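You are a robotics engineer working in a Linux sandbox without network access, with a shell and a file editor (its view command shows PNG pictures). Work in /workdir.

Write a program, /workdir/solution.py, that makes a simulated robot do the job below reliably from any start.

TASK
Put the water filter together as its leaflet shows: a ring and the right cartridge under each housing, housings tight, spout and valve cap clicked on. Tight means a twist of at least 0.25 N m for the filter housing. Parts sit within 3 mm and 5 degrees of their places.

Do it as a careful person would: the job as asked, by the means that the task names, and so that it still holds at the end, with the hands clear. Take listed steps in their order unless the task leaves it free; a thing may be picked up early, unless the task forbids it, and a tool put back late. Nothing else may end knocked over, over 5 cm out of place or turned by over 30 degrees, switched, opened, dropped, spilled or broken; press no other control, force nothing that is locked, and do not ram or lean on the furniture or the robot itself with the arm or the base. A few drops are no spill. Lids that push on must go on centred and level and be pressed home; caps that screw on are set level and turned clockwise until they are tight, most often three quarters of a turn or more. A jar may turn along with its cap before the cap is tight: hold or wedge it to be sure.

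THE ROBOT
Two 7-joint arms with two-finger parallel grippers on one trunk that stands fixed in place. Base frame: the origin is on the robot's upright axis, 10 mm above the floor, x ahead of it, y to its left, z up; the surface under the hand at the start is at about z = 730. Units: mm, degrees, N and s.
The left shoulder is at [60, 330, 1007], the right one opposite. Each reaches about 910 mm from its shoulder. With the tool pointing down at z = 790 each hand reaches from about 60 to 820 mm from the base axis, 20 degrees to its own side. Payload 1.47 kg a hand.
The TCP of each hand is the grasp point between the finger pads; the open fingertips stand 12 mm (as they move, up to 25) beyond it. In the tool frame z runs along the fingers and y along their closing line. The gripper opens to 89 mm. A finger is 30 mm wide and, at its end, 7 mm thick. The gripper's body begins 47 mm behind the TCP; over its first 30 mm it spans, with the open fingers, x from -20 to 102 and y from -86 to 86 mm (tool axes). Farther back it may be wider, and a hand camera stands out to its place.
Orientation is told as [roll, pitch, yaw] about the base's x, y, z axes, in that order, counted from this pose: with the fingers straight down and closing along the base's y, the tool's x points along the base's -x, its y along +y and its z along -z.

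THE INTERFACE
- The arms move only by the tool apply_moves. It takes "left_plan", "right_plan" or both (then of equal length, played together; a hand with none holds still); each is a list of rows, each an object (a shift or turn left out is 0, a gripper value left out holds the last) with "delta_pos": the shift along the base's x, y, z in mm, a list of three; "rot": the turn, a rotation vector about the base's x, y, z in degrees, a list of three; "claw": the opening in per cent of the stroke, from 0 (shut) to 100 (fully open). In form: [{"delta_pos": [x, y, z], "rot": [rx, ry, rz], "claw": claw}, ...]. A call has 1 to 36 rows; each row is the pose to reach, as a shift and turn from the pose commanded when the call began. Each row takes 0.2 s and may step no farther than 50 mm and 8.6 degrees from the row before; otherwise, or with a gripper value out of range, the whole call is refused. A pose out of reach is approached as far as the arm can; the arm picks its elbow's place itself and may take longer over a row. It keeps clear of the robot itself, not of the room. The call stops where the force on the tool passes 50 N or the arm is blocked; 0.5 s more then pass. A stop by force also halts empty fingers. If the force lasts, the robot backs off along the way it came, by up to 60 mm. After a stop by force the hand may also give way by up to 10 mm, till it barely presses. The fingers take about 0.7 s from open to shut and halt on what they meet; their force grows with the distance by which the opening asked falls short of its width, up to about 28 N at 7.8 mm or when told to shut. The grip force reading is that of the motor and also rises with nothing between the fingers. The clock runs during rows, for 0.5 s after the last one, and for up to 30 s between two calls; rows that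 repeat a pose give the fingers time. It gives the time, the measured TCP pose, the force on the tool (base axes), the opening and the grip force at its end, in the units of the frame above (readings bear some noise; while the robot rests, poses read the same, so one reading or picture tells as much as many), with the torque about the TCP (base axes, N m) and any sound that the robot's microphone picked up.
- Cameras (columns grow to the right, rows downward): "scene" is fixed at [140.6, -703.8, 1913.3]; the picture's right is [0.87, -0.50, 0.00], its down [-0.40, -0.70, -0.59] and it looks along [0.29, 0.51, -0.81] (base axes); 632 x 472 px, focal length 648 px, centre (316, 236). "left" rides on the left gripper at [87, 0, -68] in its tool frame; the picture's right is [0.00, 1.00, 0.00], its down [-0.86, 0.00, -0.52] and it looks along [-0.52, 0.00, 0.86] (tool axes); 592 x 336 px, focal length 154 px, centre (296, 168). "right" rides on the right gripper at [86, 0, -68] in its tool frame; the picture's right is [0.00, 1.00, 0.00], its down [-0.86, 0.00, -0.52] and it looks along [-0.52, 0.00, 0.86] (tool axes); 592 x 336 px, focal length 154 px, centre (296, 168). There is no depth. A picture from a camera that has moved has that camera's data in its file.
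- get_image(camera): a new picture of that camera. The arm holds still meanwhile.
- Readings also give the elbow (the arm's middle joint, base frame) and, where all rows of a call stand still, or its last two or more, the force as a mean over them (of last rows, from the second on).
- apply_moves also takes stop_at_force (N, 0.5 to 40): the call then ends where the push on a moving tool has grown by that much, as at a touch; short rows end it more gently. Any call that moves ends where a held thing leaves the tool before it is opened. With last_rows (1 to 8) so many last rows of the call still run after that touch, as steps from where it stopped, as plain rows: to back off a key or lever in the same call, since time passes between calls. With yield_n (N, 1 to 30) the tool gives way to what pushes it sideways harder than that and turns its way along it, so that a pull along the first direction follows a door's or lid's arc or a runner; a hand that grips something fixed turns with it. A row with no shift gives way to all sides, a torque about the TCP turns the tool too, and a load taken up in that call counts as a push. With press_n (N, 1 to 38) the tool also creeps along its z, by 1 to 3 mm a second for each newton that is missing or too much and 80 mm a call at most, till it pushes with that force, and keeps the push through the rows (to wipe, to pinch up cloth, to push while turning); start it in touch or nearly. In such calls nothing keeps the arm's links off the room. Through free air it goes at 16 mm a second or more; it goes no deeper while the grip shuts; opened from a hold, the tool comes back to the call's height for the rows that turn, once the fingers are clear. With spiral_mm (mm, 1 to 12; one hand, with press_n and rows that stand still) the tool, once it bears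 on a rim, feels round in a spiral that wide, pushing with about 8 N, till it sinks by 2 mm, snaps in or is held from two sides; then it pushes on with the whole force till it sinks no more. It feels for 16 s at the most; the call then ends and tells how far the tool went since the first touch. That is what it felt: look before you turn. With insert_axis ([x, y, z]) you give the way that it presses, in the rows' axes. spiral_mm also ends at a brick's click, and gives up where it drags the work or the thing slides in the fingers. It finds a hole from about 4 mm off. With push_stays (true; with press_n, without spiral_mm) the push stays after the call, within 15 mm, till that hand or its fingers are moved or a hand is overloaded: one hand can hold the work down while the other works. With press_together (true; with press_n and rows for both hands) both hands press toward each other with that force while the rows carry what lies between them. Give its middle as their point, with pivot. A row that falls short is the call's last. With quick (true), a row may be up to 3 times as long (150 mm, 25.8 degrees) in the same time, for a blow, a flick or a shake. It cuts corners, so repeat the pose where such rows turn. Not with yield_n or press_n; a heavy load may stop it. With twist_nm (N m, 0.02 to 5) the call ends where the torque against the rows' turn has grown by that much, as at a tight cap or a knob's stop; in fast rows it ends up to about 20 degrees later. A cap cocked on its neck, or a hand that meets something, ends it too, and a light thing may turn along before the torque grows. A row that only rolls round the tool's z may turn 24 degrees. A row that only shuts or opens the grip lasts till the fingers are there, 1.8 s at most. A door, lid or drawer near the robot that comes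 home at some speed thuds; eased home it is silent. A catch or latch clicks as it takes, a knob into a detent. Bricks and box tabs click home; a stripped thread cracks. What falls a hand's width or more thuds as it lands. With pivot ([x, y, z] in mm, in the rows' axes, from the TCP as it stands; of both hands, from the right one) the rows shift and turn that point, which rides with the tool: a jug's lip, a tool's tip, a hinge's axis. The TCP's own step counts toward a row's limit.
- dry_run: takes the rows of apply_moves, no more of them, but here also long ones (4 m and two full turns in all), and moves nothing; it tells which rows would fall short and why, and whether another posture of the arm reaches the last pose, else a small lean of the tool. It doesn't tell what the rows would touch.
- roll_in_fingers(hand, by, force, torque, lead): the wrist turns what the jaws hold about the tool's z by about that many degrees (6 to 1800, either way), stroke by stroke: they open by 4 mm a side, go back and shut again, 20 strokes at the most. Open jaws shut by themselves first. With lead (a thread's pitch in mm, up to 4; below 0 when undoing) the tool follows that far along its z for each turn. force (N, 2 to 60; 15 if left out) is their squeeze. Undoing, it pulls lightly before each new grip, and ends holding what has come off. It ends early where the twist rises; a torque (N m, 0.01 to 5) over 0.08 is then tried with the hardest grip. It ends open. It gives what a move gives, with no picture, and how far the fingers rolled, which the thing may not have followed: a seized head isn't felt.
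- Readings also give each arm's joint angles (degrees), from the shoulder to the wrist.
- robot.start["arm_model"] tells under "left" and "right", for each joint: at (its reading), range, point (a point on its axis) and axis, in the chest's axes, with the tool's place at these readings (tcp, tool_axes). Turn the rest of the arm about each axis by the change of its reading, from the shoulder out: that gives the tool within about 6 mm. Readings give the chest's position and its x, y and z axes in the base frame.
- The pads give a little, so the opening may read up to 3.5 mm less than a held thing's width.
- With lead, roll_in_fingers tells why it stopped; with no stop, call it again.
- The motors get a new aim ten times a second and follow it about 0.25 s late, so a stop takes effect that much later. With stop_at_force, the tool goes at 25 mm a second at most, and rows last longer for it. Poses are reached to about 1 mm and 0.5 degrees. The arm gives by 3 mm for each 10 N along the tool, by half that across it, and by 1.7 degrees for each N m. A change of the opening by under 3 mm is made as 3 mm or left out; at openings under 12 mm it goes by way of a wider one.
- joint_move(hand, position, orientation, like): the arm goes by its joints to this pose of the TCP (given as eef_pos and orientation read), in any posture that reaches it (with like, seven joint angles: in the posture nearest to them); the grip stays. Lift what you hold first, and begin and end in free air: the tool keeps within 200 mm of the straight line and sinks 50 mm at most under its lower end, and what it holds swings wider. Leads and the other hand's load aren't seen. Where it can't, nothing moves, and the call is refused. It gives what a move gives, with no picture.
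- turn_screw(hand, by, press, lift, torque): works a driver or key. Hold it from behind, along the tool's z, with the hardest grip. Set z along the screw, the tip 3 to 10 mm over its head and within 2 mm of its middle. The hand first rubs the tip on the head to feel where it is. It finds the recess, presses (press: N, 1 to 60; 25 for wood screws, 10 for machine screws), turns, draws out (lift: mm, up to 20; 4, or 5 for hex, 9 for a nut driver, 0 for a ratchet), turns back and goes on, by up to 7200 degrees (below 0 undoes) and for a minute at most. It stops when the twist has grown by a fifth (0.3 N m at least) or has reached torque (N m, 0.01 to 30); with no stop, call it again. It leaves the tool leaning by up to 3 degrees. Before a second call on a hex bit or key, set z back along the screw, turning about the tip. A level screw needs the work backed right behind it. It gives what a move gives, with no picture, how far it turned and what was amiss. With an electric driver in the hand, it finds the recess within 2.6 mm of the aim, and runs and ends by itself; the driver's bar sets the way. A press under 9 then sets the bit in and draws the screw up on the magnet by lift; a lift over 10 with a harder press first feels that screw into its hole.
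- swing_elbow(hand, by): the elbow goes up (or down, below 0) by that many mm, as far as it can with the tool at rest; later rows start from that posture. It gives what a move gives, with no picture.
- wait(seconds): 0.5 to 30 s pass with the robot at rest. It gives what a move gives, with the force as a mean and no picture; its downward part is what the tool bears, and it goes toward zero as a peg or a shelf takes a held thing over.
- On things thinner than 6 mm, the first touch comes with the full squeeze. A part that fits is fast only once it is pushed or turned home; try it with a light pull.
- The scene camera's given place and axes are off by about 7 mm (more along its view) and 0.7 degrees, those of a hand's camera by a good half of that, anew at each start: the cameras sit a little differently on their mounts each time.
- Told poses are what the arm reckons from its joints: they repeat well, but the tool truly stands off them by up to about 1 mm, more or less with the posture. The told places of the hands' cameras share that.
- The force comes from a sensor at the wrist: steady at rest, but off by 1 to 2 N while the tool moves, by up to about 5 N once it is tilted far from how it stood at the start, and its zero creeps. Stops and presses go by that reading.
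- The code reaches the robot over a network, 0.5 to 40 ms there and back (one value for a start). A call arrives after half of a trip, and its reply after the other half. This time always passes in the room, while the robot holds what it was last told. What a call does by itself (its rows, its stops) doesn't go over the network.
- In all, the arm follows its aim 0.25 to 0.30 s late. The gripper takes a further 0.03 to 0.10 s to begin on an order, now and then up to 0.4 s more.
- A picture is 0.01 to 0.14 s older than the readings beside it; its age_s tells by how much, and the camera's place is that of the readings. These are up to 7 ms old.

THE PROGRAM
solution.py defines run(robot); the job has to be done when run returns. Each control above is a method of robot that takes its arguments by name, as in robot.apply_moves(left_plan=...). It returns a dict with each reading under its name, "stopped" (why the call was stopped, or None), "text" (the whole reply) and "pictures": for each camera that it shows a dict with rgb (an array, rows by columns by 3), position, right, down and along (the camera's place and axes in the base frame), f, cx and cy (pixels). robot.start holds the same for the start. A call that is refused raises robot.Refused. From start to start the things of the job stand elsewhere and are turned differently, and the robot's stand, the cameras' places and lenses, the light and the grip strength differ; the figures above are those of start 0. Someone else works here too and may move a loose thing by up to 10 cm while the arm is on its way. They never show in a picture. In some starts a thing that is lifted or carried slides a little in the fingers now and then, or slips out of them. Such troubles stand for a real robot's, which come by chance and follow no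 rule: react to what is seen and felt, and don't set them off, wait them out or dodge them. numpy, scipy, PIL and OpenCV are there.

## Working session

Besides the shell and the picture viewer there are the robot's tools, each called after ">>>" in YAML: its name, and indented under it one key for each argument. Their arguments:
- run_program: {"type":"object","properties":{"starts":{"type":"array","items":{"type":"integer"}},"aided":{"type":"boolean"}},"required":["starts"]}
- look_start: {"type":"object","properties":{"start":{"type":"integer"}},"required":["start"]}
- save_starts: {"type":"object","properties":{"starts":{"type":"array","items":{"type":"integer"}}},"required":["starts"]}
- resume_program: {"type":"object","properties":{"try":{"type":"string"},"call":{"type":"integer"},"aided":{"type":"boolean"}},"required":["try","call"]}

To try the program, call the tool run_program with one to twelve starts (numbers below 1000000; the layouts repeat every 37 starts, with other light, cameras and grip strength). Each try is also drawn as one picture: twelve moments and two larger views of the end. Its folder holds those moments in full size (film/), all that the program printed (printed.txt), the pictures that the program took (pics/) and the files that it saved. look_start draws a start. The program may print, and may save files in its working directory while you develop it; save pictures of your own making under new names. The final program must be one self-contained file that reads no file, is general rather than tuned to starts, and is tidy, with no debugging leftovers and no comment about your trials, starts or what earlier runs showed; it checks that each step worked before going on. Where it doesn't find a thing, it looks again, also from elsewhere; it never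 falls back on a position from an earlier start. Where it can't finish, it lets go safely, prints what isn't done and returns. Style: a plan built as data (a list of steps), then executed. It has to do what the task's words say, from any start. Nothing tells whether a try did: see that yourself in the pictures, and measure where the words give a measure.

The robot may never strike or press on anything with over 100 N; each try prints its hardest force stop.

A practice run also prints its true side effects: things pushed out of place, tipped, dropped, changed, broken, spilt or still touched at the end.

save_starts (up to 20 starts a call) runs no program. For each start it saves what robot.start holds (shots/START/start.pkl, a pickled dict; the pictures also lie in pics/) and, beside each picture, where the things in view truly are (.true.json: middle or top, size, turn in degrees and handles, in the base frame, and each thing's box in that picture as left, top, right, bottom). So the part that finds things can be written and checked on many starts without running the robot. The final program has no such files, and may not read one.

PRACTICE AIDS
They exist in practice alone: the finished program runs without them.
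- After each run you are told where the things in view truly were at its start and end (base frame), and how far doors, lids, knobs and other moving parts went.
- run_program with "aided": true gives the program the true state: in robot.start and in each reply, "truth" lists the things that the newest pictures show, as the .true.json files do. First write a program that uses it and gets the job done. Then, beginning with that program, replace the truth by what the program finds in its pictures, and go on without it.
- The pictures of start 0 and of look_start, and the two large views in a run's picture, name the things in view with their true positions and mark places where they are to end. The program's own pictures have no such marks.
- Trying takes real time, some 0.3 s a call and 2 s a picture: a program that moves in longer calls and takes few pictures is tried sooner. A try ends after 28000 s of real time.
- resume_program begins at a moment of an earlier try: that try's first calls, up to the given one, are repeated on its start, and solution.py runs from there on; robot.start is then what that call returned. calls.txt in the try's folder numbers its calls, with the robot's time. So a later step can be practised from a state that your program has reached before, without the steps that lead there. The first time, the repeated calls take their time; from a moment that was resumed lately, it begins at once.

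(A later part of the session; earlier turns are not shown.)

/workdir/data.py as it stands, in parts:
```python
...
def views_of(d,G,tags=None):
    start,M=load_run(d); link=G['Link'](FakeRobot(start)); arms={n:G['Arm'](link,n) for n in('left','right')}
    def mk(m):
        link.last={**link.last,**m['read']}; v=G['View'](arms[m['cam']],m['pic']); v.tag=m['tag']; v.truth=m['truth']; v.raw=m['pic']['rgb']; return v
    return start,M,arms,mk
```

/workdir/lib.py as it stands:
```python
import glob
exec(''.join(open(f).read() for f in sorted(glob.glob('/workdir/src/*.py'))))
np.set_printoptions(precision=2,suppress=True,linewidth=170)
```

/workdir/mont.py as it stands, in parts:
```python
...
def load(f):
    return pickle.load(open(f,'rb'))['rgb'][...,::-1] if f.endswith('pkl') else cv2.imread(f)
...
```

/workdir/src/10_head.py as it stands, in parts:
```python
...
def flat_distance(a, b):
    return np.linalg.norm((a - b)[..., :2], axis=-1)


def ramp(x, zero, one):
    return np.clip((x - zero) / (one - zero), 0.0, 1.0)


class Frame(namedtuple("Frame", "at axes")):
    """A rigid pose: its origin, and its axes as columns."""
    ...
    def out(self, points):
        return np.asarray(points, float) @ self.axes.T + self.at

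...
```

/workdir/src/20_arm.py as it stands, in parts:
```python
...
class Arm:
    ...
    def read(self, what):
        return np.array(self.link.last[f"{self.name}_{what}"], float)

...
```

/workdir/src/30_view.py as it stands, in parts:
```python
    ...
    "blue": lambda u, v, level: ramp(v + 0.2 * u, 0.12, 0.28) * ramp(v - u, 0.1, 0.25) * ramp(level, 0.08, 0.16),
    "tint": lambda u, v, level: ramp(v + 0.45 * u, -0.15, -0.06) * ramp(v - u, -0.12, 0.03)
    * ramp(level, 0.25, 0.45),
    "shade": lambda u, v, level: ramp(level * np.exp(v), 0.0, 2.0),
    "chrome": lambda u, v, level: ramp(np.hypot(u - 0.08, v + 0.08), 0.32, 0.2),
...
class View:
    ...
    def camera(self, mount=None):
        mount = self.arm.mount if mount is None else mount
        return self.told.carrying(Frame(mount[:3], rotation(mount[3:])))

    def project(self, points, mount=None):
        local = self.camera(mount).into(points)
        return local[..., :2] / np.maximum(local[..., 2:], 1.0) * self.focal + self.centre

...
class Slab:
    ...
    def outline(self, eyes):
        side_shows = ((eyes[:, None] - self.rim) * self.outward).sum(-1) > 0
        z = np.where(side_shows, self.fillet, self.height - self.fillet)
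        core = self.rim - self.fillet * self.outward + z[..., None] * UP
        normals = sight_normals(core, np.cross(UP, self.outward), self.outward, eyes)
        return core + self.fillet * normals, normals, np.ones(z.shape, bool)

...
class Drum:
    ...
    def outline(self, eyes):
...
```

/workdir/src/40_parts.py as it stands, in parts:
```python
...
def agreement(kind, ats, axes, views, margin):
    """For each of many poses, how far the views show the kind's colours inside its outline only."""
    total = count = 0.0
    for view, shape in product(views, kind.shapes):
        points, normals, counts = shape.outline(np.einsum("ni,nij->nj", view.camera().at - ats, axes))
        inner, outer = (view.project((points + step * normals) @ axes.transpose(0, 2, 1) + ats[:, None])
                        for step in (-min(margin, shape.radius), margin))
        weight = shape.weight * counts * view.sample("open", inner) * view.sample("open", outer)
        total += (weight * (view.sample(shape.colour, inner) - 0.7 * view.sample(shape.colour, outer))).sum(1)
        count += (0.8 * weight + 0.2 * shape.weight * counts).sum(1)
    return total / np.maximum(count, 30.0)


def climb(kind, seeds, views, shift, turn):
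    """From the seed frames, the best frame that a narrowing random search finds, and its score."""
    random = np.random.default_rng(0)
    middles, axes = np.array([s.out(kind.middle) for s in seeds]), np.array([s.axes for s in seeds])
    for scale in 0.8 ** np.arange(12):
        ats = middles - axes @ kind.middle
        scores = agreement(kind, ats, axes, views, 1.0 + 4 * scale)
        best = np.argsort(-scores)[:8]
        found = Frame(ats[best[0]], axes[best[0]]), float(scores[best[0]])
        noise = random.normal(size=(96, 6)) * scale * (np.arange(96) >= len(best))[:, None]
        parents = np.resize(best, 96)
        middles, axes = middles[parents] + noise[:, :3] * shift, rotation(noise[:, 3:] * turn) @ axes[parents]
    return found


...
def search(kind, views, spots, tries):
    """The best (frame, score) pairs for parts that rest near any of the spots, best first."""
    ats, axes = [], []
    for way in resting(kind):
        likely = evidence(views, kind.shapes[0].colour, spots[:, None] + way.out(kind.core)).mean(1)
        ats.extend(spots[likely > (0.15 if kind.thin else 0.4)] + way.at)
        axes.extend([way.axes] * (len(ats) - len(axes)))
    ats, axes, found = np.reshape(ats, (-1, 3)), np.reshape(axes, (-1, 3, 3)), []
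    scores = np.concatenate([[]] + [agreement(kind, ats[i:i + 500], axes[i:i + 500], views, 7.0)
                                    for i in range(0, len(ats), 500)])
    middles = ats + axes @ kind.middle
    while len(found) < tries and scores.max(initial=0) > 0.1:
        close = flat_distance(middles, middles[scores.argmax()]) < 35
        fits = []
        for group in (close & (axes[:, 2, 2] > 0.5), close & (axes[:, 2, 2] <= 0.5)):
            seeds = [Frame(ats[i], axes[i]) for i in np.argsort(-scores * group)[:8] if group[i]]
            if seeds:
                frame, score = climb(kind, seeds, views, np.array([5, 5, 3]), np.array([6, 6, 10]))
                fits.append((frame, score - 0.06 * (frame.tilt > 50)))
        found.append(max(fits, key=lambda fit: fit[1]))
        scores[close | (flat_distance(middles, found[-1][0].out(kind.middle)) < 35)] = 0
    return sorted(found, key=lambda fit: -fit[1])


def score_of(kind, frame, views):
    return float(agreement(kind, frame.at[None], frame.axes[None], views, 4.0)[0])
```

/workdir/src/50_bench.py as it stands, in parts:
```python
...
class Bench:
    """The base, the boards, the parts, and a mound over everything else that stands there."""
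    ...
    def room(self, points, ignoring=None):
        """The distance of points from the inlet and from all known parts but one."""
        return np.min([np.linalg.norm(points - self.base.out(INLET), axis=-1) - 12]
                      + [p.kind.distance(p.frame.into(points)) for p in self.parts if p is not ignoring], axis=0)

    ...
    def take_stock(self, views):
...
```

View /workdir/v/a.png

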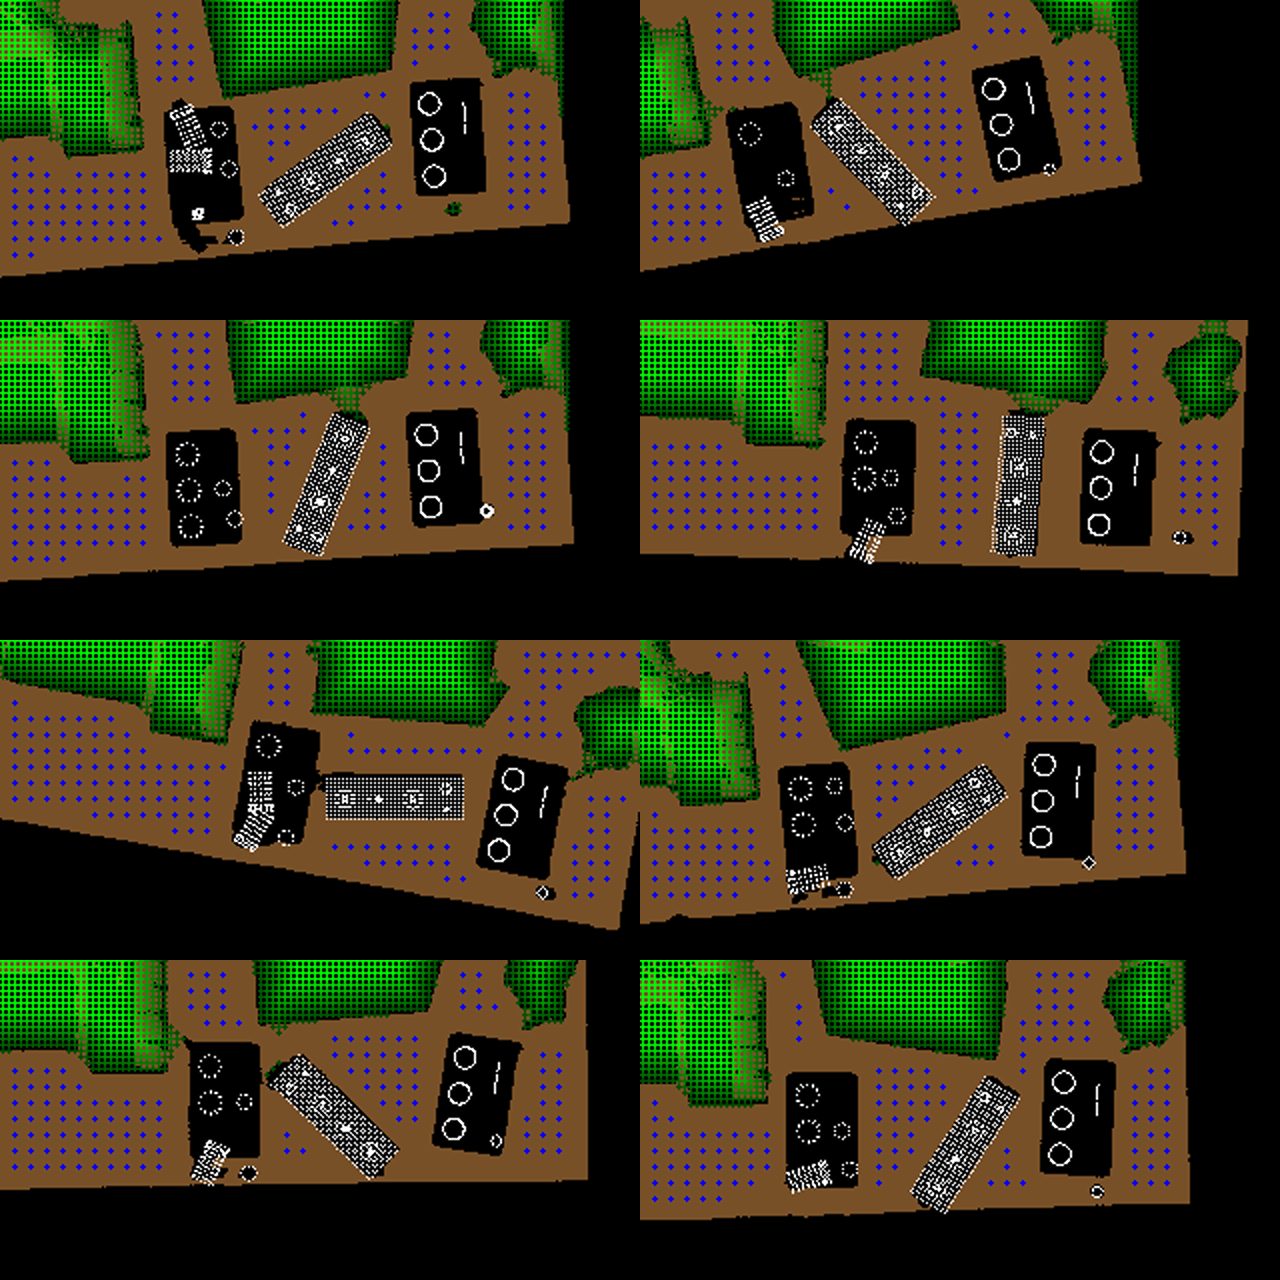

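```bash
cd /workdir && cat > t_x.py <<'E'
from lib import *; from data import *; from mont import *
cal=pickle.load(open('cal9.pkl','rb'))
for r,k,n in [(8,CARBON,'carbon'),(4,CERAMIC,'ceramic'),(0,HOUSING,'hous'),(4,HOUSING,'hous')]:
    start,M,arms,mk=views_of(f'009_start{r}',globals())
    F,mo=cal[r]; z=F[0][0][2]
    for a in arms: arms[a].mount=mo[a]
    V=[mk(m) for m in M if m['cam']!='scene' and m['tag'] in('survey','calib')]; S=[v for v in V if v.tag=='survey']
    b=Bench(); b.top=z; b.base=Frame(*F[0]); b.boards=[Frame(*f) for f in F[1:]]
    b.take_stock(S)
    print([t['centre'] for t in start['truth'] if n in t['name']])
    for f,s in search(k,S,b.spots,5): print(f.out(k.middle),round(f.tilt),round(s,2))
    print([ (flat_distance(b.spots,np.array(t['centre'])).min(), b.room(np.array([t['centre']]))) for t in start['truth'] if n in t['name']])
E
python t_x.py
```

```text
[[646.0, 198.0, 798.0]]
[644.81 196.79 801.3 ] 3 0.42
[652.76 233.1  770.16] 85 0.26
[479.11 286.83 805.52] 22 0.24
[658.92 291.86 804.56] 16 0.21
[670.62 170.58 771.6 ] 82 0.16
[(np.float64(4.47213595499958), array([49.27]))]
[[483.0, 336.0, 785.0]]
[479.82 335.44 785.48] 5 0.36
[479.82 335.66 785.4 ] 5 0.36
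[480.04 335.29 785.8 ] 4 0.36
[(np.float64(5.0), array([68.11]))]
[[422.0, 258.0, 762.0], [596.0, 273.0, 766.0], [681.0, 279.0, 766.0]]
[679.7  278.4  767.44] 91 0.37
[596.65 273.53 767.55] 91 0.33
[438.99 264.36 795.93] 13 0.25
[594.76 257.9  787.72] 14 0.22
[639.31 259.48 766.11] 88 0.18
[(np.float64(2.8284271247461903), array([30.73])), (np.float64(5.0), array([-23.01])), (np.float64(1.4142135623730951), array([-25.33]))]
[[450.0, 437.0, 765.0], [577.0, 457.0, 787.0], [666.0, 473.0, 787.0]]
[662.95 472.95 789.08] 7 0.33
[451.94 440.16 765.58] 88 0.31
[654.89 465.57 792.6 ] 19 0.31
[575.71 452.66 788.97] 9 0.25
[396.47 408.11 778.85] 14 0.18
[(np.float64(3.0), array([-25.48])), (np.float64(4.242640687119285), array([57.4])), (np.float64(5.0), array([-24.18]))]
```

```bash
cd /workdir && python - <<'E'
s=open('src/40_parts.py').read()
s=s.replace('''        points, normals, counts = shape.outline(np.einsum("ni,nij->nj", view.camera().at - ats, axes))
        inner, outer = (view.project((points + step * normals) @ axes.transpose(0, 2, 1) + ats[:, None])
                        for step in (-min(margin, shape.radius), margin))
''','''        eyes = np.einsum("ni,nij->nj", view.camera().at - ats, axes)
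        points, normals, counts = shape.outline(eyes)
        apart = margin + 1.3 * np.linalg.norm(eyes - kind.middle, axis=1)[:, None, None] / view.focal
        inner, outer = (view.project((points + step * normals) @ axes.transpose(0, 2, 1) + ats[:, None])
                        for step in (-np.minimum(apart, shape.radius), apart))
''')
s=s.replace('1.0 + 4 * scale','3 * scale').replace('views, 7.0)','views, 4.0)').replace('views, 4.0)[0])','views, 1.0)[0])')
open('src/40_parts.py','w').write(s)
s=open('src/30_view.py').read()
s=s.replace('''ramp(v - u, -0.12, 0.03)
    * ramp(level, 0.25, 0.45),''','''ramp(level, 0.25, 0.45)
    * ramp(v - u + 0.25 * ramp(level, 1.6, 1.3), -0.12, 0.03),''')
open('src/30_view.py','w').write(s)
E
python t_stock.py; python t_close.py hous | cut -d'>' -f2 | paste - - - -
```

```text
0 10.3s 0 cer 1/0 0.97| car 1/0 0.86| cot 1/0 0.91| hou 1/-1 0.79| hou 2/-0 0.75| hou 2/3 0.69| sea 2/0 0.94| sea 1/0 0.94| sea 1/0 0.93| val 1/0 0.90| spo 2/-1 y0.5 0.46|
4 8.9s 0 cer 1/0 0.67| car 1/0 0.77| cot 1/0 0.84| hou 2/1 0.79| hou 2/0 0.66| hou 1/0 0.54| sea 1/0 0.99| sea 1/0 0.98| sea 1/0 0.86| val 1/0 0.98| spo 1/-1 y0.9 0.46|
8 10.0s 0 cer 1/0 0.87| car 1/0 0.81| cot 1/0 0.89| hou 1/0 0.64| hou 1/0 0.60| hou 1/0 0.58| sea 1/0 0.94| sea 1/0 0.93| sea 1/0 0.93| val 1/-1 0.91| spo 1/-1 y0.8 0.54|
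9 10.4s 0 cer 1/0 0.84| car 2/0 0.81| cot 1/0 0.88| hou 1/1 0.85| hou 1/0 0.77| hou 1/0 0.65| sea 2/0 0.90| sea 1/0 0.90| sea 2/0 0.87| val 2/0 0.83| spo 2/-1 y1.1 0.43|
27 10.6s 0 cer 1/0 0.95| car 1/0 0.85| cot 1/0 0.88| hou 2/1 0.89| hou 2/0 0.83| hou 2/0 0.77| sea 2/0 0.90| sea 2/0 0.89| sea 1/0 0.88| val 3/0 0.83| spo 2/-1 y1.7 0.46|
29 9.6s 0 cer 1/0 0.90| car 2/0 0.82| cot 2/0 0.89| hou 2/-1 0.75| hou 3/0 0.69| hou 3/0 0.65| sea 1/0 0.94| sea 2/0 0.93| sea 2/0 0.92| val 1/1 0.89| spo 3/-1 y-0.8 0.44|
35 10.1s 0 cer 1/0 0.99| car 2/0 0.79| cot 1/0 0.89| hou 1/0 0.80| hou 1/1 0.83| hou 1/0 0.45| sea 1/0 0.88| sea 1/0 0.86| sea 1/0 0.82| val 2/0 0.91| spo 2/-1 y2.0 0.42|
30 10.2s 0 cer 1/0 0.87| car 1/0 0.80| cot 1/0 0.89| hou 1/0 0.71| hou 1/0 0.64| hou 3/1 0.66| sea 1/0 0.94| sea 2/0 0.94| sea 2/0 0.93| val 1/0 0.83| spo 2/-1 y-0.5 0.55|
0 filter housing none	0 filter housing none	0 filter housing none	4 filter housing none
4 filter housing none	4 filter housing none	8 filter housing none	8 filter housing none
8 filter housing none	9 filter housing none	9 filter housing none	9 filter housing none
27 filter housing none	27 filter housing none	27 filter housing none	29 filter housing none
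29 filter housing none	29 filter housing none	35 filter housing none	35 filter housing none
35 filter housing none	30 filter housing none	30 filter housing none	30 filter housing noneTraceback (most recent call last):
  File "/workdir/t_close.py", line 25, in <module>
    mont(ims[:24],6,1)
    ~~~~^^^^^^^^^^^^^^
  File "/workdir/mont.py", line 7, in mont
    h=max(i.shape[0] for i in ims); w=max(i.shape[1] for i in ims); rows=-(-len(ims)//cols)
ValueError: max() iterable argument is empty
```

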